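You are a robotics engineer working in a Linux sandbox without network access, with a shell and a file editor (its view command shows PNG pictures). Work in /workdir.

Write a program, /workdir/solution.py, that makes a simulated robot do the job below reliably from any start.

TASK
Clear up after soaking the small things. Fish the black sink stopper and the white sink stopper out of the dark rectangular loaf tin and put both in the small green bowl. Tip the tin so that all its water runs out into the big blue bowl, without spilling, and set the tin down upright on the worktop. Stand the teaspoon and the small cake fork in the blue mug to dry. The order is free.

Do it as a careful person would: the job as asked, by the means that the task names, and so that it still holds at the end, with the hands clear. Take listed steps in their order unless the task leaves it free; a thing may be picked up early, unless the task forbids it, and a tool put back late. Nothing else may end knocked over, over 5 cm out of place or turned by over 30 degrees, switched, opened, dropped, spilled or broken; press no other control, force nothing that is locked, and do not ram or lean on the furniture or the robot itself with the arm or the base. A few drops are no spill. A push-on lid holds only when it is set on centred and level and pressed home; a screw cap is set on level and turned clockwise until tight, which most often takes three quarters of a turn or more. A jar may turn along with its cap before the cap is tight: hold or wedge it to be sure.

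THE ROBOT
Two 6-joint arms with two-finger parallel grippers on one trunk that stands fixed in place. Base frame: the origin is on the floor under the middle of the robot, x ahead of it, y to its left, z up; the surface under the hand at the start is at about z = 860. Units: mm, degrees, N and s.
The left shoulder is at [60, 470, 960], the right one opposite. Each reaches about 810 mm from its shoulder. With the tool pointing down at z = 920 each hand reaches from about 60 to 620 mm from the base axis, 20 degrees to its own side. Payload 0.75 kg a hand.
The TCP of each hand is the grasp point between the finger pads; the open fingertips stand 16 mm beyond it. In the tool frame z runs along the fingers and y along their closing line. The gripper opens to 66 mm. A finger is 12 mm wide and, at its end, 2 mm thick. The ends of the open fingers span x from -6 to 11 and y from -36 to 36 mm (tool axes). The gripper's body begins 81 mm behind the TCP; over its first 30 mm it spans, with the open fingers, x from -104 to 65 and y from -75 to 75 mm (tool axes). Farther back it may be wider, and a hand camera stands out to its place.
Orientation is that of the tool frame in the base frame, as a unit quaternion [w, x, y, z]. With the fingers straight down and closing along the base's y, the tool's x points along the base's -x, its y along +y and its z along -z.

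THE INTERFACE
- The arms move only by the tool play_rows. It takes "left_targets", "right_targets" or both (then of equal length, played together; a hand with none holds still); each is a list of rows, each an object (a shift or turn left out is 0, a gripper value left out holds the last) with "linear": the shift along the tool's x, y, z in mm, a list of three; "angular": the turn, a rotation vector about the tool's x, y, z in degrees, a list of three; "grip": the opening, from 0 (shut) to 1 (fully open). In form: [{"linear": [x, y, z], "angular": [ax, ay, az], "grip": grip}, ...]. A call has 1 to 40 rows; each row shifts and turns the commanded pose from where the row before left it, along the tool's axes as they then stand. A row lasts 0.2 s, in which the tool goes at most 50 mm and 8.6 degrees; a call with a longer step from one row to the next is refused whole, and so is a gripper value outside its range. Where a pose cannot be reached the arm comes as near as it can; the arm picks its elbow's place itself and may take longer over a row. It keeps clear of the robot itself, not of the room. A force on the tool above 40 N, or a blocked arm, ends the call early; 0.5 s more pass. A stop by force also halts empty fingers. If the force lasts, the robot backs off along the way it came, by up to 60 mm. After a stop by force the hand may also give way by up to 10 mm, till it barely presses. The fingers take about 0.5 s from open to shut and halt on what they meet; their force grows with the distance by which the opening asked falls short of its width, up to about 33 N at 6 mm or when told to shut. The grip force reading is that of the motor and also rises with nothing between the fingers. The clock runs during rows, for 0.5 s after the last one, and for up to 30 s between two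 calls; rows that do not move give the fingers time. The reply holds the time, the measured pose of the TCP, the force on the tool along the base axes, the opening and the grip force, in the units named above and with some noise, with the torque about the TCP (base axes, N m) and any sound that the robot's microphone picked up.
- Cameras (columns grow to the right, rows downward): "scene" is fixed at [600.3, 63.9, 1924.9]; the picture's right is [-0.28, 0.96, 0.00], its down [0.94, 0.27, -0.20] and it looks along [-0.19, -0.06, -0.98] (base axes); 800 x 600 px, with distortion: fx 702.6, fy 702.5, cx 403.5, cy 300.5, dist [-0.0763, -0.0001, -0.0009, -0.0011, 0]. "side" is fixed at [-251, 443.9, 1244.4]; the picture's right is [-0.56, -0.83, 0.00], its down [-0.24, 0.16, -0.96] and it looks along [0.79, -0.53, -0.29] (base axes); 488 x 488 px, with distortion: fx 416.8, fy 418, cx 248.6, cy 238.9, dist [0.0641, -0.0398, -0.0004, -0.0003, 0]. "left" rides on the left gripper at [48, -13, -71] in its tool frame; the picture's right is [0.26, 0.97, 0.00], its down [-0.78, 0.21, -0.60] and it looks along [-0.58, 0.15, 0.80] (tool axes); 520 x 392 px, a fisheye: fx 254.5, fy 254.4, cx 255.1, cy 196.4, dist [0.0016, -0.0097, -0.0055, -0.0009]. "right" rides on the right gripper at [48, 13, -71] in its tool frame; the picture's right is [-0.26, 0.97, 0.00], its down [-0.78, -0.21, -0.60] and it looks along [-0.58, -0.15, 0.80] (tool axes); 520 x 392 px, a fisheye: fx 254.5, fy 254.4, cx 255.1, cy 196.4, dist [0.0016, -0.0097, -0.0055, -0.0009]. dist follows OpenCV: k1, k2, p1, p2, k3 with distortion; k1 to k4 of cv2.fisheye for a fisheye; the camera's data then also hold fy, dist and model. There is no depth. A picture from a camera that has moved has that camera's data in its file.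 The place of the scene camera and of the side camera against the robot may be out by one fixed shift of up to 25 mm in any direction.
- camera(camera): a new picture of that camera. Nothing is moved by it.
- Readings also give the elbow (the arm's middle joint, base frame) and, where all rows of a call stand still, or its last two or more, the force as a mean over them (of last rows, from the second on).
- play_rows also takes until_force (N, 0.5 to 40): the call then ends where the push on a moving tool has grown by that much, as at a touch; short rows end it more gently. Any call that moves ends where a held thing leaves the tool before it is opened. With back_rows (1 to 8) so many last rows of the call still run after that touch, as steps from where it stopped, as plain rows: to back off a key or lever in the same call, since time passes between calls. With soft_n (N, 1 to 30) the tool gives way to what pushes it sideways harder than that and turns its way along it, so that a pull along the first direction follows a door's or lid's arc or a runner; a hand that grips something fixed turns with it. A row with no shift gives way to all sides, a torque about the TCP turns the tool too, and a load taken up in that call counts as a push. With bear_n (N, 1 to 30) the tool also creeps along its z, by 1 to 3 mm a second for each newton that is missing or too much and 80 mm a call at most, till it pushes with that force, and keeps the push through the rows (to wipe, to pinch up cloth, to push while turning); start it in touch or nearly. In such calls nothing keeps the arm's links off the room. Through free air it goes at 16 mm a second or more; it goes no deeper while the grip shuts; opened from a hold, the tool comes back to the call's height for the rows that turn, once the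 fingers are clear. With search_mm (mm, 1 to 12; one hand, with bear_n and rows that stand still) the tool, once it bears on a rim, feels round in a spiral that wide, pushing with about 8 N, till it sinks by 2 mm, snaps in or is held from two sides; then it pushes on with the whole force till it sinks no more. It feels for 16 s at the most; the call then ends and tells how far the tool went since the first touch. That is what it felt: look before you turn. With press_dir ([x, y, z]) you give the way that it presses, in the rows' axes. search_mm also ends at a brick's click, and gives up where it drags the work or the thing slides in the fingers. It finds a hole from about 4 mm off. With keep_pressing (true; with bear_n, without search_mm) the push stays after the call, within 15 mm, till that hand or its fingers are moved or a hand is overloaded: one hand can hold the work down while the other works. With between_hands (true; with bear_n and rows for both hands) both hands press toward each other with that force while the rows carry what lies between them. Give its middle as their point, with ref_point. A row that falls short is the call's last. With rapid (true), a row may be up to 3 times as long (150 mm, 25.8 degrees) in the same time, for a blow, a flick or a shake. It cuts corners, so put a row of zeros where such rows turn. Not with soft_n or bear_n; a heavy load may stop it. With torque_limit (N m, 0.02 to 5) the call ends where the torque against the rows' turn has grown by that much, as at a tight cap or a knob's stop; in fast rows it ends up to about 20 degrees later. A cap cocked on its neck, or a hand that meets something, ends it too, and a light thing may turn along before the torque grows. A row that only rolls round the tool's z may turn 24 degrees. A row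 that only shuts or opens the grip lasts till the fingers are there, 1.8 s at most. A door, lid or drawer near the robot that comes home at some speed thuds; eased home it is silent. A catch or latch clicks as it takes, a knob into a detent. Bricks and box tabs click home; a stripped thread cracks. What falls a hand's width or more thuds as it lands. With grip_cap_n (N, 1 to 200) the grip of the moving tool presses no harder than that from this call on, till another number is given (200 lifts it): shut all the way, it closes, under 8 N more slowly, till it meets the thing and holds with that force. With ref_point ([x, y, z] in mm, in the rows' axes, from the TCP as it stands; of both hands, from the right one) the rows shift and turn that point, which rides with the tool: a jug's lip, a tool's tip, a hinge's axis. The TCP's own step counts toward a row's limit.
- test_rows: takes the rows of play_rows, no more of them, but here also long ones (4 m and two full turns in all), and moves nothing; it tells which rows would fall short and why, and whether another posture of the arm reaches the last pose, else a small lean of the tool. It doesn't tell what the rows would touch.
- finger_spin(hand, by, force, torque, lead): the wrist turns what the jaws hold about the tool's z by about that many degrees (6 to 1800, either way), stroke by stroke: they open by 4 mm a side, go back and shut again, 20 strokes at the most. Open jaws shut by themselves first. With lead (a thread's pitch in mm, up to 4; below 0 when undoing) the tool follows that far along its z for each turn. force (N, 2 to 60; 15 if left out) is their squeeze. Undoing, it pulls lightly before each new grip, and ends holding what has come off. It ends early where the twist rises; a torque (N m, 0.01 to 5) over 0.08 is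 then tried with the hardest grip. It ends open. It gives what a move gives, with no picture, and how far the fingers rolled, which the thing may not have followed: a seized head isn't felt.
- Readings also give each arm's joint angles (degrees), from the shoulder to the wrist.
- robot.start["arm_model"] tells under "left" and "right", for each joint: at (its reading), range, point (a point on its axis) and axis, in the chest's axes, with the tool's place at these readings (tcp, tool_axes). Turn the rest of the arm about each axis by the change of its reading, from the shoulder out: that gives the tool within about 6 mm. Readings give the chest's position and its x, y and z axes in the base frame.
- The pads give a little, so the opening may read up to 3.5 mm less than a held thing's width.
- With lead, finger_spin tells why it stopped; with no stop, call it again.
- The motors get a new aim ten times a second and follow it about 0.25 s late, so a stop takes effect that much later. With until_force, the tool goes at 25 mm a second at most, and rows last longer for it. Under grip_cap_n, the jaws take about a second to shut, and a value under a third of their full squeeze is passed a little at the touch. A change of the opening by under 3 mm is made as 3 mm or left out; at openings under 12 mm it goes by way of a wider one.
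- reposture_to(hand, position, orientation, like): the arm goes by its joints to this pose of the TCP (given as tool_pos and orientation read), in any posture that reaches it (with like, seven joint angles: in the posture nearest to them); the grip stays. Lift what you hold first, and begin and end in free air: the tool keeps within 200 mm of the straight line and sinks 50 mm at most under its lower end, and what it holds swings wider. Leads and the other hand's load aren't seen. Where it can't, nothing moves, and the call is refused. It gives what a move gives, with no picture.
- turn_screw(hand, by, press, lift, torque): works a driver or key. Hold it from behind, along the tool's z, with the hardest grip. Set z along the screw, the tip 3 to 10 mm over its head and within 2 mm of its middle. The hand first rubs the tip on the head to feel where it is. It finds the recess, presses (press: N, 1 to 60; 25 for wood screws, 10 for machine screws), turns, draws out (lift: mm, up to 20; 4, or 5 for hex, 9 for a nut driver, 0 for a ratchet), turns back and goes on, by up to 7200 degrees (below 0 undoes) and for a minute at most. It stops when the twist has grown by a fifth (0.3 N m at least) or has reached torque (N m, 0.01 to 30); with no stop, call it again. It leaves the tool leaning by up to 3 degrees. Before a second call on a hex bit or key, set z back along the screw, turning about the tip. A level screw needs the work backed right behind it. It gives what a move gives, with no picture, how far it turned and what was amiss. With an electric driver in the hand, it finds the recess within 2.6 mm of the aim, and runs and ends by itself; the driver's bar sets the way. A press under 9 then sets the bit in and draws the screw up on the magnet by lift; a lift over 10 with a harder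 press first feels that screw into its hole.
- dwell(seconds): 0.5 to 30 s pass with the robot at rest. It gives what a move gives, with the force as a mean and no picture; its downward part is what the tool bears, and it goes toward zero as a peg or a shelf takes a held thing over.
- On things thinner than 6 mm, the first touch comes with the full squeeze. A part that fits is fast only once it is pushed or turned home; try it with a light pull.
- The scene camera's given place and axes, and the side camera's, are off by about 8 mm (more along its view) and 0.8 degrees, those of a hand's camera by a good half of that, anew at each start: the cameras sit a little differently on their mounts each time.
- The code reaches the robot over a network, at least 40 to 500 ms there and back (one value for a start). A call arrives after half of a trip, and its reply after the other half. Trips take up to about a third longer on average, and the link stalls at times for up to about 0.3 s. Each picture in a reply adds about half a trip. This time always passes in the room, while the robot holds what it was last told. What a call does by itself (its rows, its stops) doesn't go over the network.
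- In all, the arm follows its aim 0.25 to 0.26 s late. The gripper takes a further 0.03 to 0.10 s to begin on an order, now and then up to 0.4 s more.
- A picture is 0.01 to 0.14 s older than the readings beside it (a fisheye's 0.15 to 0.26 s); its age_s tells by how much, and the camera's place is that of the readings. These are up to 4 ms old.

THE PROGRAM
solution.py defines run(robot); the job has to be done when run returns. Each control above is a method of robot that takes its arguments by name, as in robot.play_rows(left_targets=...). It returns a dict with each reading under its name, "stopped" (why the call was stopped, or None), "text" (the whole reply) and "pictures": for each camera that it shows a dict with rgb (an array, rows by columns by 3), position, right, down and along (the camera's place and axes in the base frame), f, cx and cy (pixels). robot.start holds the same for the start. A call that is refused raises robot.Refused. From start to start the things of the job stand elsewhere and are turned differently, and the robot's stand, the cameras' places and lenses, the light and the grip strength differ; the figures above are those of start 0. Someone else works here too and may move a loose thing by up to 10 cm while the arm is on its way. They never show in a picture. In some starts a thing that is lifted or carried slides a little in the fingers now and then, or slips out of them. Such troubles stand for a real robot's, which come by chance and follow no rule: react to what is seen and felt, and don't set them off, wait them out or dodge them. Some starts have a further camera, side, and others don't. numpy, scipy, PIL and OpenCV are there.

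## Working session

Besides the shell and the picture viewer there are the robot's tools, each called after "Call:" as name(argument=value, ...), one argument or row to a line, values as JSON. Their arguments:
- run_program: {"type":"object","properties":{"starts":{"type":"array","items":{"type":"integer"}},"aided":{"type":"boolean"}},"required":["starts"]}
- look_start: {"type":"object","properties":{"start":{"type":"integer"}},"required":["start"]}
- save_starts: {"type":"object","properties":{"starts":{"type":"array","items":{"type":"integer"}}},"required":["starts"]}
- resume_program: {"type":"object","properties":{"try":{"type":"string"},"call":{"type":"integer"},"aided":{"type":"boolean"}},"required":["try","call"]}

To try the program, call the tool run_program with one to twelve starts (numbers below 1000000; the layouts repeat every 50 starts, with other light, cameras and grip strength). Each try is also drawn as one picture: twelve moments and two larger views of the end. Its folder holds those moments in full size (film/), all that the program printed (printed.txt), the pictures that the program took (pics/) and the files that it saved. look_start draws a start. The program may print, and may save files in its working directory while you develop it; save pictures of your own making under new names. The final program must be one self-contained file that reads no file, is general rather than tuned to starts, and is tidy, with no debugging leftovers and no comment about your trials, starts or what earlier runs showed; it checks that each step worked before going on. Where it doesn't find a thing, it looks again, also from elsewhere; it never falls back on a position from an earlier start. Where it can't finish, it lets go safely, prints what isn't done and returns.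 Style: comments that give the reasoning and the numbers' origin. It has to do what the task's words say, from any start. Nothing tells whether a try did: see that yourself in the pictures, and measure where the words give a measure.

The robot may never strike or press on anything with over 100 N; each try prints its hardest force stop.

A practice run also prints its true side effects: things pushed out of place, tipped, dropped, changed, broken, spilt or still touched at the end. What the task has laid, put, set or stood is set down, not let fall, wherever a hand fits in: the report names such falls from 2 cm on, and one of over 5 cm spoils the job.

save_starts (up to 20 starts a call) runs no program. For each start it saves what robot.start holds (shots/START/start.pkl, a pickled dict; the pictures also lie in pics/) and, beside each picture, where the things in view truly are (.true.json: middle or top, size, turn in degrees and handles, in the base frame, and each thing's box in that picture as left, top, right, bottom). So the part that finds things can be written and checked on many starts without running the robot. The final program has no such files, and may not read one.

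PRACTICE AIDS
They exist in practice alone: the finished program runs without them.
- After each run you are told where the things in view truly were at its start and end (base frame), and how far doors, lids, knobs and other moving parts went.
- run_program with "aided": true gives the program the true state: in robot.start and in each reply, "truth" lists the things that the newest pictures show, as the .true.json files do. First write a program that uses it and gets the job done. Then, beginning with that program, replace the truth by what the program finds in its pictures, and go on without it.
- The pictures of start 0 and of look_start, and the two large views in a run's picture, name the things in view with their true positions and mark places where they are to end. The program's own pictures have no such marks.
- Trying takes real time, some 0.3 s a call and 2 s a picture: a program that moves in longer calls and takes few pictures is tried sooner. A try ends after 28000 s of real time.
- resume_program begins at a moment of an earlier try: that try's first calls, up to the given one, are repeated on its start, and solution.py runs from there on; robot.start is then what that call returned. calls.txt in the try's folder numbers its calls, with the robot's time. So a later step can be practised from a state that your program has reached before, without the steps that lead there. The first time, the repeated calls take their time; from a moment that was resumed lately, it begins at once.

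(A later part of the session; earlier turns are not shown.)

View /workdir/dev/m0.png

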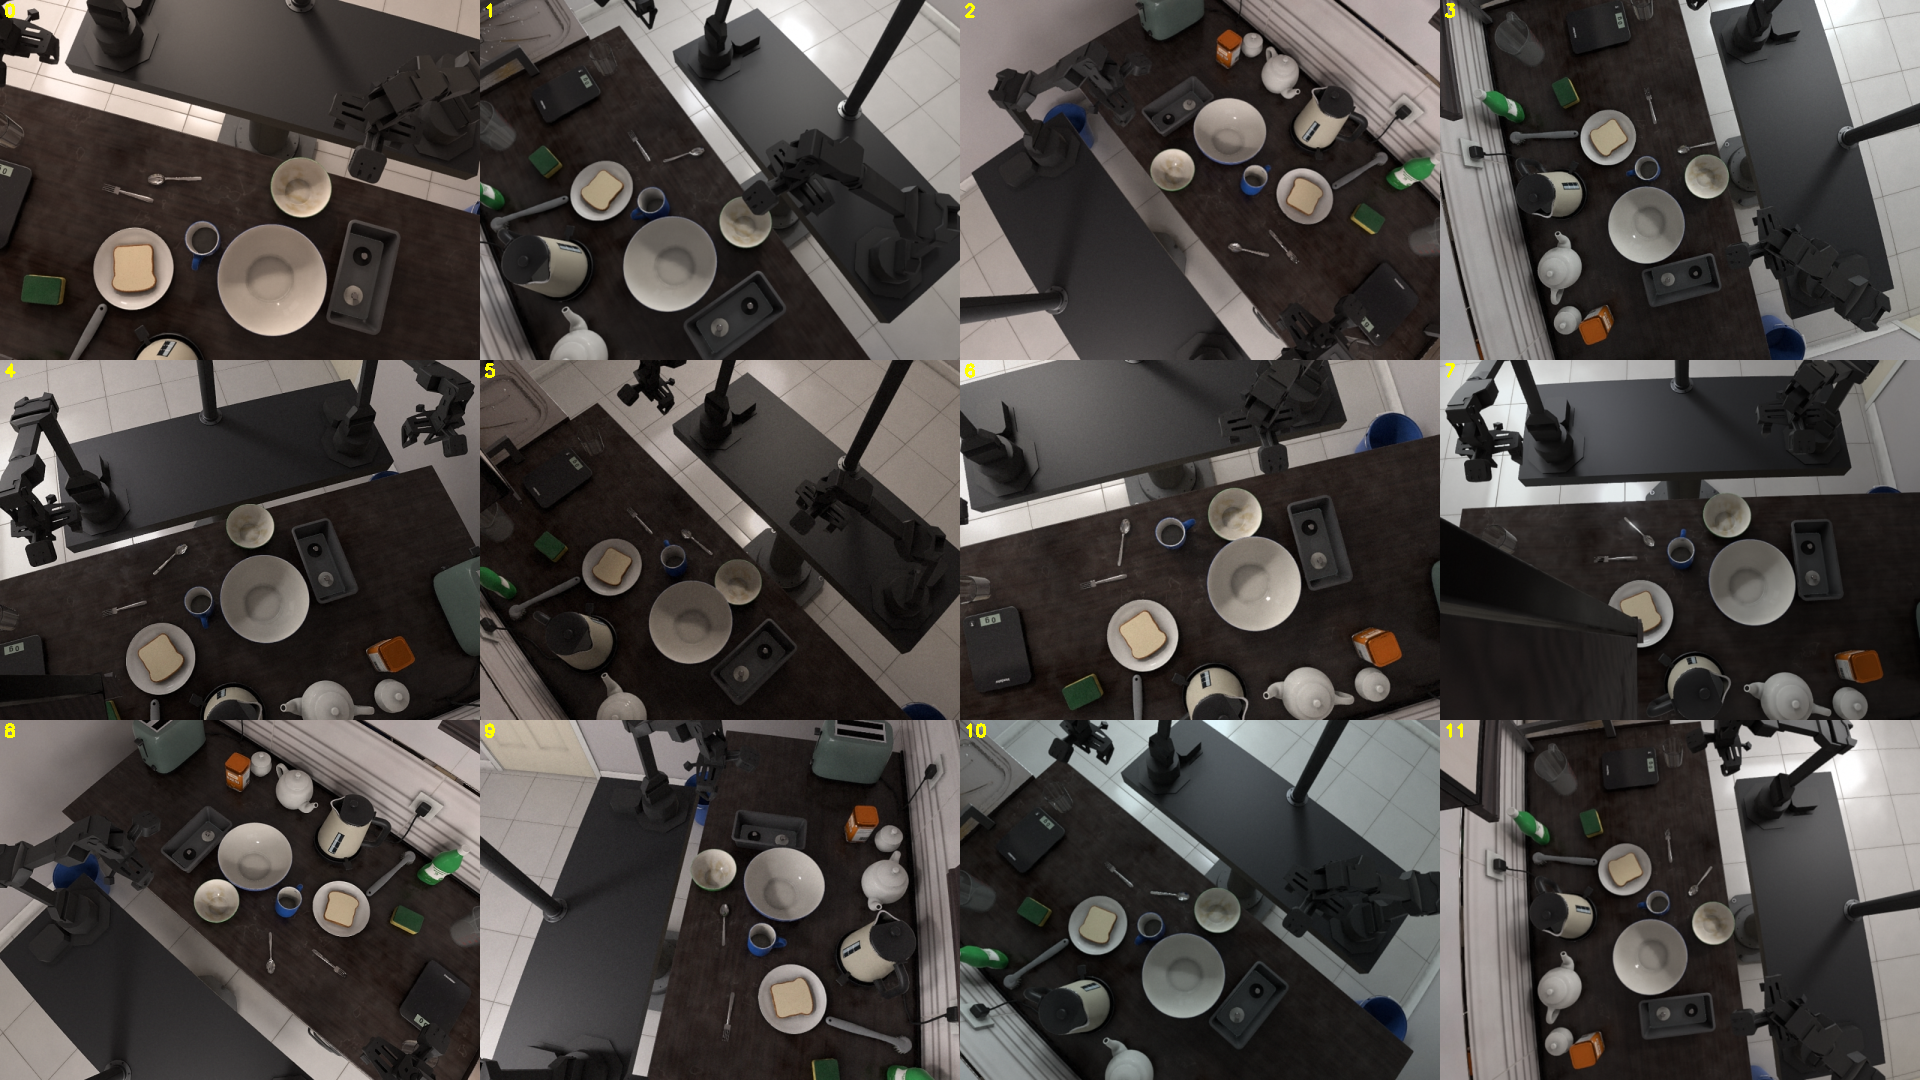

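```bash
cd /workdir; cat > dev/common.py <<'E'
import json,glob,pickle,numpy as np
def truth(i):
    T={}
    for f in sorted(glob.glob(f'/workdir/shots/{i}/pics/*.true.json')):
        for t in json.load(open(f))['things']:
            T[(t['name'],tuple(t.get('centre',t.get('top',[]))))]=t
    return T
def start(i): return pickle.load(open(f'/workdir/shots/{i}/start.pkl','rb'))
E
cd dev; python3 -c "
from common import *
names=set()
for n in ['blue mug','cake fork','teaspoon','cereal bowl','serving bowl','loaf tin','sink stopper','dark worktop']:
  print(n)
  for i in range(40):
    s=''
    for k,t in sorted(truth(i).items()):
        names.add(k[0])
        if k[0]==n: s+=f'{[int(x) for x in k[1]]} {t.get(\"size\") if i<2 else \"\"} {t.get(\"yaw\")} {t.get(\"handles\",\"\")}'
    print(i,s,end=' | ')
  print()
print(names)
for k,t in truth(1).items(): print(t)
"
```

```text
blue mug
0 [550, -60, 867] [51.0, 51.0] 0.0  | 1 [550, -60, 867] [51.0, 51.0] 0.0  | 2 [550, -110, 867]  0.0  | 3 [550, -60, 867]  0.0  | 4 [500, -210, 867]  0.0  | 5 [553, -124, 867]  -107.0  | 6 [410, -14, 867]  106.0  | 7 [494, -30, 867]  171.0  | 8 [550, -60, 867]  0.0  | 9 [500, -10, 867]  0.0  | 10 [550, -60, 867]  0.0  | 11 [550, -110, 867]  0.0  | 12 [550, -60, 867]  0.0  | 13 [550, -10, 867]  0.0  | 14 [600, -110, 867]  0.0  | 15 [550, -10, 867]  0.0  | 16 [550, -60, 867]  0.0  | 17 [500, -60, 867]  0.0  | 18 [500, -60, 867]  0.0  | 19 [550, -60, 867]  0.0  | 20 [452, -108, 867]  163.0  | 21 [550, -110, 867]  0.0  | 22 [600, -10, 867]  0.0  | 23 [500, -210, 867]  0.0  | 24  | 25 [500, -60, 867]  0.0  | 26 [500, -60, 867]  0.0  | 27 [638, -58, 867]  1.0  | 28 [550, -60, 867]  0.0  | 29 [417, -22, 867]  1.0  | 30 [600, -10, 867]  0.0  | 31 [550, -60, 867]  0.0  | 32 [550, -60, 867]  0.0  |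 33 [448, -169, 867]  -175.0  | 34 [500, -10, 867]  0.0  | 35 [550, -60, 867]  0.0  | 36 [600, -10, 867]  0.0  | 37 [600, -110, 867]  0.0  | 38 [550, -60, 867]  0.0  | 39 [550, -60, 867]  0.0  | 
cake fork
0 [490, -289, 863] [20.0, 6.0, 138.0] 0.0  | 1 [490, -289, 863] [20.0, 6.0, 138.0] 0.0  | 2 [490, -339, 863]  0.0  | 3 [490, -289, 863]  0.0  | 4 [440, -439, 863]  0.0  | 5 [540, -339, 863]  0.0  | 6 [490, -239, 863]  0.0  | 7 [490, -239, 863]  0.0  | 8 [490, -289, 863]  0.0  | 9 [440, -239, 863]  0.0  | 10 [490, -289, 863]  0.0  | 11 [490, -339, 863]  0.0  | 12 [490, -289, 863]  0.0  | 13 [490, -239, 863]  0.0  | 14 [540, -339, 863]  0.0  | 15 [490, -239, 863]  0.0  | 16 [490, -289, 863]  0.0  | 17 [440, -289, 863]  0.0  | 18 [440, -289, 863]  0.0  | 19 [490, -289, 863]  0.0  | 20 [490, -289, 863]  0.0  | 21 [490, -339, 863]  0.0  | 22 [540, -239, 863]  0.0  | 23 [440, -439, 863]  0.0  | 24 [490, -289, 863]  0.0  | 25 [440, -289, 863]  0.0  | 26 [440, -289, 863]  0.0  | 27 [490, -289, 863]  0.0  | 28 [490, -289, 863]  0.0  | 29 [440, -239, 863]  0.0  | 30 [540, -239, 863]  0.0  | 31 [490, -289, 863]  0.0  | 32 [490, -289, 863]  0.0  | 33 [490, -339, 863]  0.0  | 34 [440, -239, 863]  0.0  | 35 [490, -289, 863]  0.0  | 36 [540, -239, 863]  0.0  | 37 [540, -339, 863]  0.0  | 38 [490, -289, 863]  0.0  | 39 [490, -289, 863]  0.0  | 
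teaspoon
0 [420, -183, 867] [140.0, 29.0, 14.0] -72.0 [[414.0, -165.0, 867.0]] | 1 [385, -170, 867] [140.0, 29.0, 14.0] 161.0 [[403.0, -176.0, 867.0]] | 2 [390, -276, 867]  128.0 [[402.0, -291.0, 867.0]] | 3 [366, -102, 867]  -2.0 [[347.0, -102.0, 867.0]] | 4 [328, -270, 867]  118.0 [[337.0, -287.0, 867.0]] | 5 [445, -141, 867]  -82.0 [[442.0, -122.0, 867.0]] | 6 [393, -160, 867]  158.0 [[411.0, -167.0, 867.0]] | 7 [402, -164, 867]  43.0 [[388.0, -177.0, 867.0]] | 8 [392, -119, 867]  -141.0 [[407.0, -107.0, 867.0]] | 9 [378, 36, 867]  98.0 [[381.0, 17.0, 867.0]] | 10 [425, -101, 867]  123.0 [[436.0, -117.0, 867.0]] | 11 [385, -184, 867]  46.0 [[372.0, -198.0, 867.0]] | 12 [465, -91, 867]  -77.0 [[461.0, -72.0, 867.0]] | 13 [411, -75, 867]  30.0 [[394.0, -85.0, 867.0]] | 14 [409, -182, 867]  107.0 [[415.0, -200.0, 867.0]] | 15 [403, -25, 867]  38.0 [[388.0, -37.0, 867.0]] | 16 [391, -117, 867]  32.0 [[375.0, -127.0, 867.0]] | 17 [345, -158, 867]  157.0 [[363.0, -166.0, 867.0]] | 18 [327, -124, 867]  -112.0 [[334.0, -106.0, 867.0]] | 19 [405, -171, 867]  -80.0 [[401.0, -152.0, 867.0]] | 20 [417, -246, 867]  -76.0 [[412.0, -227.0, 867.0]] | 21 [372, -212, 867]  153.0 [[389.0, -221.0, 867.0]] | 22 [458, -52, 867]  174.0 [[477.0, -54.0, 867.0]] | 23 [352, -406, 867]  -38.0 [[337.0, -394.0, 867.0]] | 24 [376, -213, 867]  -142.0 [[391.0, -201.0, 867.0]] | 25 [337, -177, 867]  -61.0 [[328.0, -160.0, 867.0]] | 26 [375, -263, 867]  -98.0 [[378.0, -244.0, 867.0]] | 27 [419, -155, 867]  -177.0 [[438.0, -154.0, 867.0]] | 28 [349, -183, 867]  -53.0 [[337.0, -168.0, 867.0]] | 29 [440, -100, 867]  0.0 [[421.0, -100.0, 867.0]] | 30 [477, -42, 867]  30.0 [[460.0, -52.0, 867.0]] | 31 [411, -82, 867]  -105.0 [[416.0, -63.0, 867.0]] | 32 [445, -167, 867]  21.0 [[427.0, -174.0, 867.0]] | 33 [419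, -317, 867]  -108.0 [[425.0, -299.0, 867.0]] | 34 [380, -70, 867]  -56.0 [[369.0, -54.0, 867.0]] | 35 [376, -158, 867]  9.0 [[357.0, -161.0, 867.0]] | 36 [421, -157, 867]  -156.0 [[439.0, -149.0, 867.0]] | 37 [415, -238, 867]  146.0 [[431.0, -249.0, 867.0]] | 38 [394, -123, 867]  -30.0 [[377.0, -113.0, 867.0]] | 39 [458, -124, 867]  -97.0 [[460.0, -105.0, 867.0]] | 
cereal bowl
0 [364, 133, 894] [150.0, 148.0, 68.0] 78.0  | 1 [360, 137, 894] [150.0, 148.0, 68.0] 113.0  | 2 [360, 89, 894]  -94.0  | 3 [363, 14, 894]  -2.0  | 4 [313, -1, 894]  -100.0  | 5 [450, 70, 894]  -90.0  | 6 [400, 170, 894]  -90.0  | 7 [379, 118, 894]  -180.0  | 8 [400, 120, 894]  -90.0  | 9 [317, 198, 894]  -93.0  | 10 [370, 65, 894]  -9.0  | 11 [367, -17, 894]  -11.0  | 12 [364, 107, 894]  -84.0  | 13 [355, 191, 894]  -16.0  | 14 [450, 70, 894]  -90.0  | 15 [356, 133, 894]  76.0  | 16 [359, 89, 894]  97.0  | 17 [300, 73, 894]  173.0  | 18 [312, 120, 894]  -112.0  | 19 [367, 107, 894]  81.0  | 20 [360, 134, 894]  69.0  | 21 [359, 27, 894]  107.0  | 22 [450, 170, 894]  -90.0  | 23 [321, -82, 894]  98.0  | 24 [359, 89, 894]  -112.0  | 25 [309, -11, 894]  -2.0  | 26 [318, 138, 894]  92.0  | 27 [371, 88, 894]  -87.0  | 28 [366, 93, 894]  3.0  | 29 [314, 199, 894]  -15.0  | 30 [429, 128, 894]  91.0  | 31 [366, 129, 894]  6.0  | 32 [373, 165, 894]  81.0  | 33 [384, 120, 894]  -180.0  | 34 [304, 206, 894]  -14.0  | 35 [377, 143, 894]  -86.0  | 36 [417, 162, 894]  165.0  | 37 [409, -19, 894]  156.0  | 38 [350, 72, 894]  88.0  | 39 [366, 97, 894]  100.0  | 
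serving bowl
0 [595, 120, 910] [250.0, 246.0, 100.0] -90.0  | 1 [595, 120, 910] [250.0, 246.0, 100.0] -90.0  | 2 [595, 70, 910]  -90.0  | 3 [595, 120, 910]  -90.0  | 4 [545, -30, 910]  -90.0  | 5 [645, 70, 910]  -90.0  | 6 [595, 170, 910]  -90.0  | 7 [595, 170, 910]  -90.0  | 8 [595, 120, 910]  -90.0  | 9 [545, 170, 910]  -90.0  | 10 [595, 120, 910]  -90.0  | 11 [595, 70, 910]  -90.0  | 12 [595, 120, 910]  -90.0  | 13 [595, 170, 910]  -90.0  | 14 [645, 70, 910]  -90.0  | 15 [595, 170, 910]  -90.0  | 16 [595, 120, 910]  -90.0  | 17 [545, 120, 910]  -90.0  | 18 [545, 120, 910]  -90.0  | 19 [595, 120, 910]  -90.0  | 20 [595, 120, 910]  -90.0  | 21 [595, 70, 910]  -90.0  | 22 [645, 170, 910]  -90.0  | 23 [545, -30, 910]  -90.0  | 24 [595, 120, 910]  -90.0  | 25 [530, 114, 910]  0.0  | 26 [552, 127, 910]  90.0  | 27 [595, 120, 910]  -90.0  | 28 [595, 120, 910]  -90.0  | 29 [545, 170, 910]  -90.0  | 30 [645, 170, 910]  -90.0  | 31 [595, 120, 910]  -90.0  | 32 [595, 120, 910]  -90.0  | 33 [595, 70, 910]  -90.0  | 34 [545, 170, 910]  -90.0  | 35 [595, 120, 910]  -90.0  | 36 [645, 170, 910]  -90.0  | 37 [645, 70, 910]  -90.0  | 38 [595, 120, 910]  -90.0  | 39 [595, 120, 910]  -90.0  | 
loaf tin
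0 [530, 330, 895] [250.0, 130.0, 70.0] 0.0  | 1 [530, 330, 895] [250.0, 130.0, 70.0] 0.0  | 2 [530, 280, 895]  0.0  | 3 [530, 330, 895]  0.0  | 4 [480, 180, 895]  0.0  | 5 [580, 280, 895]  0.0  | 6 [530, 380, 895]  0.0  | 7 [530, 380, 895]  0.0  | 8 [530, 330, 895]  0.0  | 9 [480, 380, 895]  0.0  | 10 [530, 330, 895]  0.0  | 11 [530, 280, 895]  0.0  | 12 [530, 330, 895]  0.0  | 13 [530, 380, 895]  0.0  | 14 [580, 280, 895]  0.0  | 15 [530, 380, 895]  0.0  | 16 [530, 330, 895]  0.0  | 17 [480, 330, 895]  0.0  | 18 [480, 330, 895]  0.0  | 19 [530, 330, 895]  0.0  | 20 [530, 330, 895]  0.0  | 21 [530, 280, 895]  0.0  | 22 [580, 380, 895]  0.0  | 23 [480, 180, 895]  0.0  | 24 [530, 330, 895]  0.0  | 25 [480, 330, 895]  0.0  | 26 [480, 330, 895]  0.0  | 27 [530, 330, 895]  0.0  | 28 [530, 330, 895]  0.0  | 29 [480, 380, 895]  0.0  | 30 [580, 380, 895]  0.0  | 31 [530, 330, 895]  0.0  | 32 [530, 330, 895]  0.0  | 33 [530, 280, 895]  0.0  | 34 [480, 380, 895]  0.0  | 35 [530, 330, 895]  0.0  | 36 [580, 380, 895]  0.0  | 37 [580, 280, 895]  0.0  | 38 [530, 330, 895]  0.0  | 39 [530, 330, 895]  0.0  | 
sink stopper
0 [480, 330, 877] [48.0, 48.0, 26.0] -90.0 [580, 330, 877] [48.0, 48.0, 26.0] -90.0  | 1 [480, 330, 877] [48.0, 48.0, 26.0] -90.0 [580, 330, 877] [48.0, 48.0, 26.0] -90.0  | 2 [480, 280, 877]  -90.0 [580, 280, 877]  -90.0  | 3 [480, 330, 877]  -90.0 [580, 330, 877]  -90.0  | 4 [430, 180, 877]  -90.0 [530, 180, 877]  -90.0  | 5 [530, 280, 877]  -90.0 [630, 280, 877]  -90.0  | 6 [480, 380, 877]  -90.0 [580, 380, 877]  -90.0  | 7 [480, 380, 877]  -90.0 [580, 380, 877]  -90.0  | 8 [480, 330, 877]  -90.0 [580, 330, 877]  -90.0  | 9 [430, 380, 877]  -90.0 [530, 380, 877]  -90.0  | 10 [480, 330, 877]  -90.0 [580, 330, 877]  -90.0  | 11 [480, 280, 877]  -90.0 [580, 280, 877]  -90.0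  | 12 [480, 330, 877]  -90.0 [580, 330, 877]  -90.0  | 13 [480, 380, 877]  -90.0 [580, 380, 877]  -90.0  | 14 [530, 280, 877]  -90.0 [630, 280, 877]  -90.0  | 15 [480, 380, 877]  -90.0 [580, 380, 877]  -90.0  | 16 [480, 330, 877]  -90.0 [580, 330, 877]  -90.0  | 17 [430, 330, 877]  -90.0 [530, 330, 877]  -90.0  | 18 [430, 330, 877]  -90.0 [530, 330, 877]  -90.0  | 19 [480, 330, 877]  -90.0 [580, 330, 877]  -90.0  | 20 [480, 330, 877]  -90.0 [580, 330, 877]  -90.0  | 21 [480, 280, 877]  -90.0 [580, 280, 877]  -90.0  | 22 [530, 380, 877]  -90.0 [630, 380, 877]  -90.0  | 23 [430, 180, 877]  -90.0 [530, 180, 877]  -90.0  | 24 [480, 330, 877]  -90.0 [580, 330, 877]  -90.0  | 25 [430, 330, 877]  -90.0 [530, 330, 877]  -90.0  | 26 [430, 330, 877]  -90.0 [530, 330, 877]  -90.0  | 27 [480, 330, 877]  -90.0 [580, 330, 877]  -90.0  | 28 [480, 330, 877]  -90.0 [580, 330, 877]  -90.0  | 29 [430, 380, 877]  -90.0 [530, 380, 877]  -90.0  | 30 [530, 380, 877]  -90.0 [630, 380, 877]  -90.0  | 31 [480, 330, 877]  -90.0 [580, 330, 877]  -90.0  | 32 [480, 330, 877]  -90.0 [580, 330, 877]  -90.0  | 33 [480, 280, 877]  -90.0 [580, 280, 877]  -90.0  | 34 [430, 380, 877]  -90.0 [530, 380, 877]  -90.0  | 35 [480, 330, 877]  -90.0 [580, 330, 877]  -90.0  | 36 [530, 380, 877]  -90.0 [630, 380, 877]  -90.0  | 37 [530, 280, 877]  -90.0 [630, 280, 877]  -90.0  | 38 [480, 330, 877]  -90.0 [580, 330, 877]  -90.0  | 39 [480, 330, 877]  -90.0 [580, 330, 877]  -90.0  | 
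dark worktop
0 [660, 100, 860] [1440.0, 680.0] -90.0  | 1 [660, 100, 860] [1440.0, 680.0] -90.0  | 2 [660, 50, 860]  -90.0  | 3 [660, 100, 860]  -90.0  | 4 [610, -50, 860]  -90.0  | 5 [710, 50, 860]  -90.0  | 6 [660, 150, 860]  -90.0  | 7 [660, 150, 860]  -90.0  | 8 [660, 100, 860]  -90.0  | 9 [610, 150, 860]  -90.0  | 10 [660, 100, 860]  -90.0  | 11 [660, 50, 860]  -90.0  | 12 [660, 100, 860]  -90.0  | 13 [660, 150, 860]  -90.0  | 14 [710, 50, 860]  -90.0  | 15 [660, 150, 860]  -90.0  | 16 [660, 100, 860]  -90.0  | 17 [610, 100, 860]  -90.0  | 18 [610, 100, 860]  -90.0  | 19 [660, 100, 860]  -90.0  | 20 [660, 100, 860]  -90.0  | 21 [660, 50, 860]  -90.0  | 22 [710, 150, 860]  -90.0  | 23 [610, -50, 860]  -90.0  | 24 [660, 100, 860]  -90.0  | 25 [610, 100, 860]  -90.0  | 26 [610, 100, 860]  -90.0  | 27 [660, 100, 860]  -90.0  | 28 [660, 100, 860]  -90.0  | 29 [610, 150, 860]  -90.0  | 30 [710, 150, 860]  -90.0  | 31 [660, 100, 860]  -90.0  | 32 [660, 100, 860]  -90.0  | 33 [660, 50, 860]  -90.0  | 34 [610, 150, 860]  -90.0  | 35 [660, 100, 860]  -90.0  | 36 [710, 150, 860]  -90.0  | 37 [710, 50, 860]  -90.0  | 38 [660, 100, 860]  -90.0  | 39 [660, 100, 860]  -90.0  | 
{'blue mug', 'kitchen scale', 'sink stopper', 'kitchen scale tare button', 'teaspoon', 'side plate', 'slice of bread', 'loaf tin', 'dark worktop', 'cereal bowl', 'toaster browning dial', 'serving bowl', 'toaster cancel button', 'tumbler', 'cake fork', 'mug'}
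{'name': 'sink stopper', 'centre': [480.0, 330.0, 877.0], 'size': [48.0, 48.0, 26.0], 'yaw': -90.0, 'tilt': 0, 'foot_top_z': [864.0, 890.0], 'box': [115, 375, 147, 391]}
{'name': 'cereal bowl', 'centre': [360.0, 137.0, 894.0], 'size': [150.0, 148.0, 68.0], 'yaw': 113.0, 'tilt': 0, 'foot_top_z': [860.0, 928.0], 'box': [249, 285, 372, 374]}
{'name': 'sink stopper', 'centre': [580.0, 330.0, 877.0], 'size': [48.0, 48.0, 26.0], 'yaw': -90.0, 'tilt': 0, 'foot_top_z': [864.0, 890.0], 'box': [59, 349, 93, 372]}
{'name': 'loaf tin', 'centre': [530.0, 330.0, 895.0], 'size': [250.0, 130.0, 70.0], 'yaw': 0.0, 'tilt': 0, 'foot_top_z': [860.0, 930.0], 'box': [-2, 290, 211, 440]}
{'name': 'serving bowl', 'centre': [595.0, 120.0, 910.0], 'size': [250.0, 246.0, 100.0], 'yaw': -90.0, 'tilt': 0, 'foot_top_z': [860.0, 960.0], 'box': [87, 217, 262, 324]}
{'name': 'dark worktop', 'top': [660.0, 100.0, 860.0], 'size': [1440.0, 680.0], 'yaw': -90.0, 'box': [-3, 154, 459, 491]}
{'name': 'teaspoon', 'centre': [385.0, -170.0, 867.0], 'size': [140.0, 29.0, 14.0], 'yaw': 161.0, 'tilt': 0, 'foot_top_z': [860.0, 874.0], 'handles': [[403.0, -176.0, 867.0]], 'box': [356, 260, 422, 286]}
{'name': 'blue mug', 'top': [550.0, -60.0, 867.0], 'size': [51.0, 51.0], 'yaw': 0.0}
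{'name': 'cake fork', 'centre': [490.0, -289.0, 863.0], 'size': [20.0, 6.0, 138.0], 'yaw': 0.0, 'tilt': 89, 'foot_top_z': [859.0, 866.0], 'box': [342, 231, 378, 252]}
{'name': 'tumbler', 'centre': [430.0, -650.0, 906.0], 'size': [80.0, 78.0, 92.0], 'yaw': -90.0, 'tilt': 0, 'foot_top_z': [860.0, 952.0], 'box': [436, 160, 458, 207]}
{'name': 'kitchen scale tare button', 'centre': [524.0, -685.0, 879.0], 'handles': [[524.0, -685.0, 881.0]], 'moves': 'slides', 'axis': [0.0, 0.0, -1.0], 'now': -0.0, 'shut_open': [0.0, 2.0]}
```

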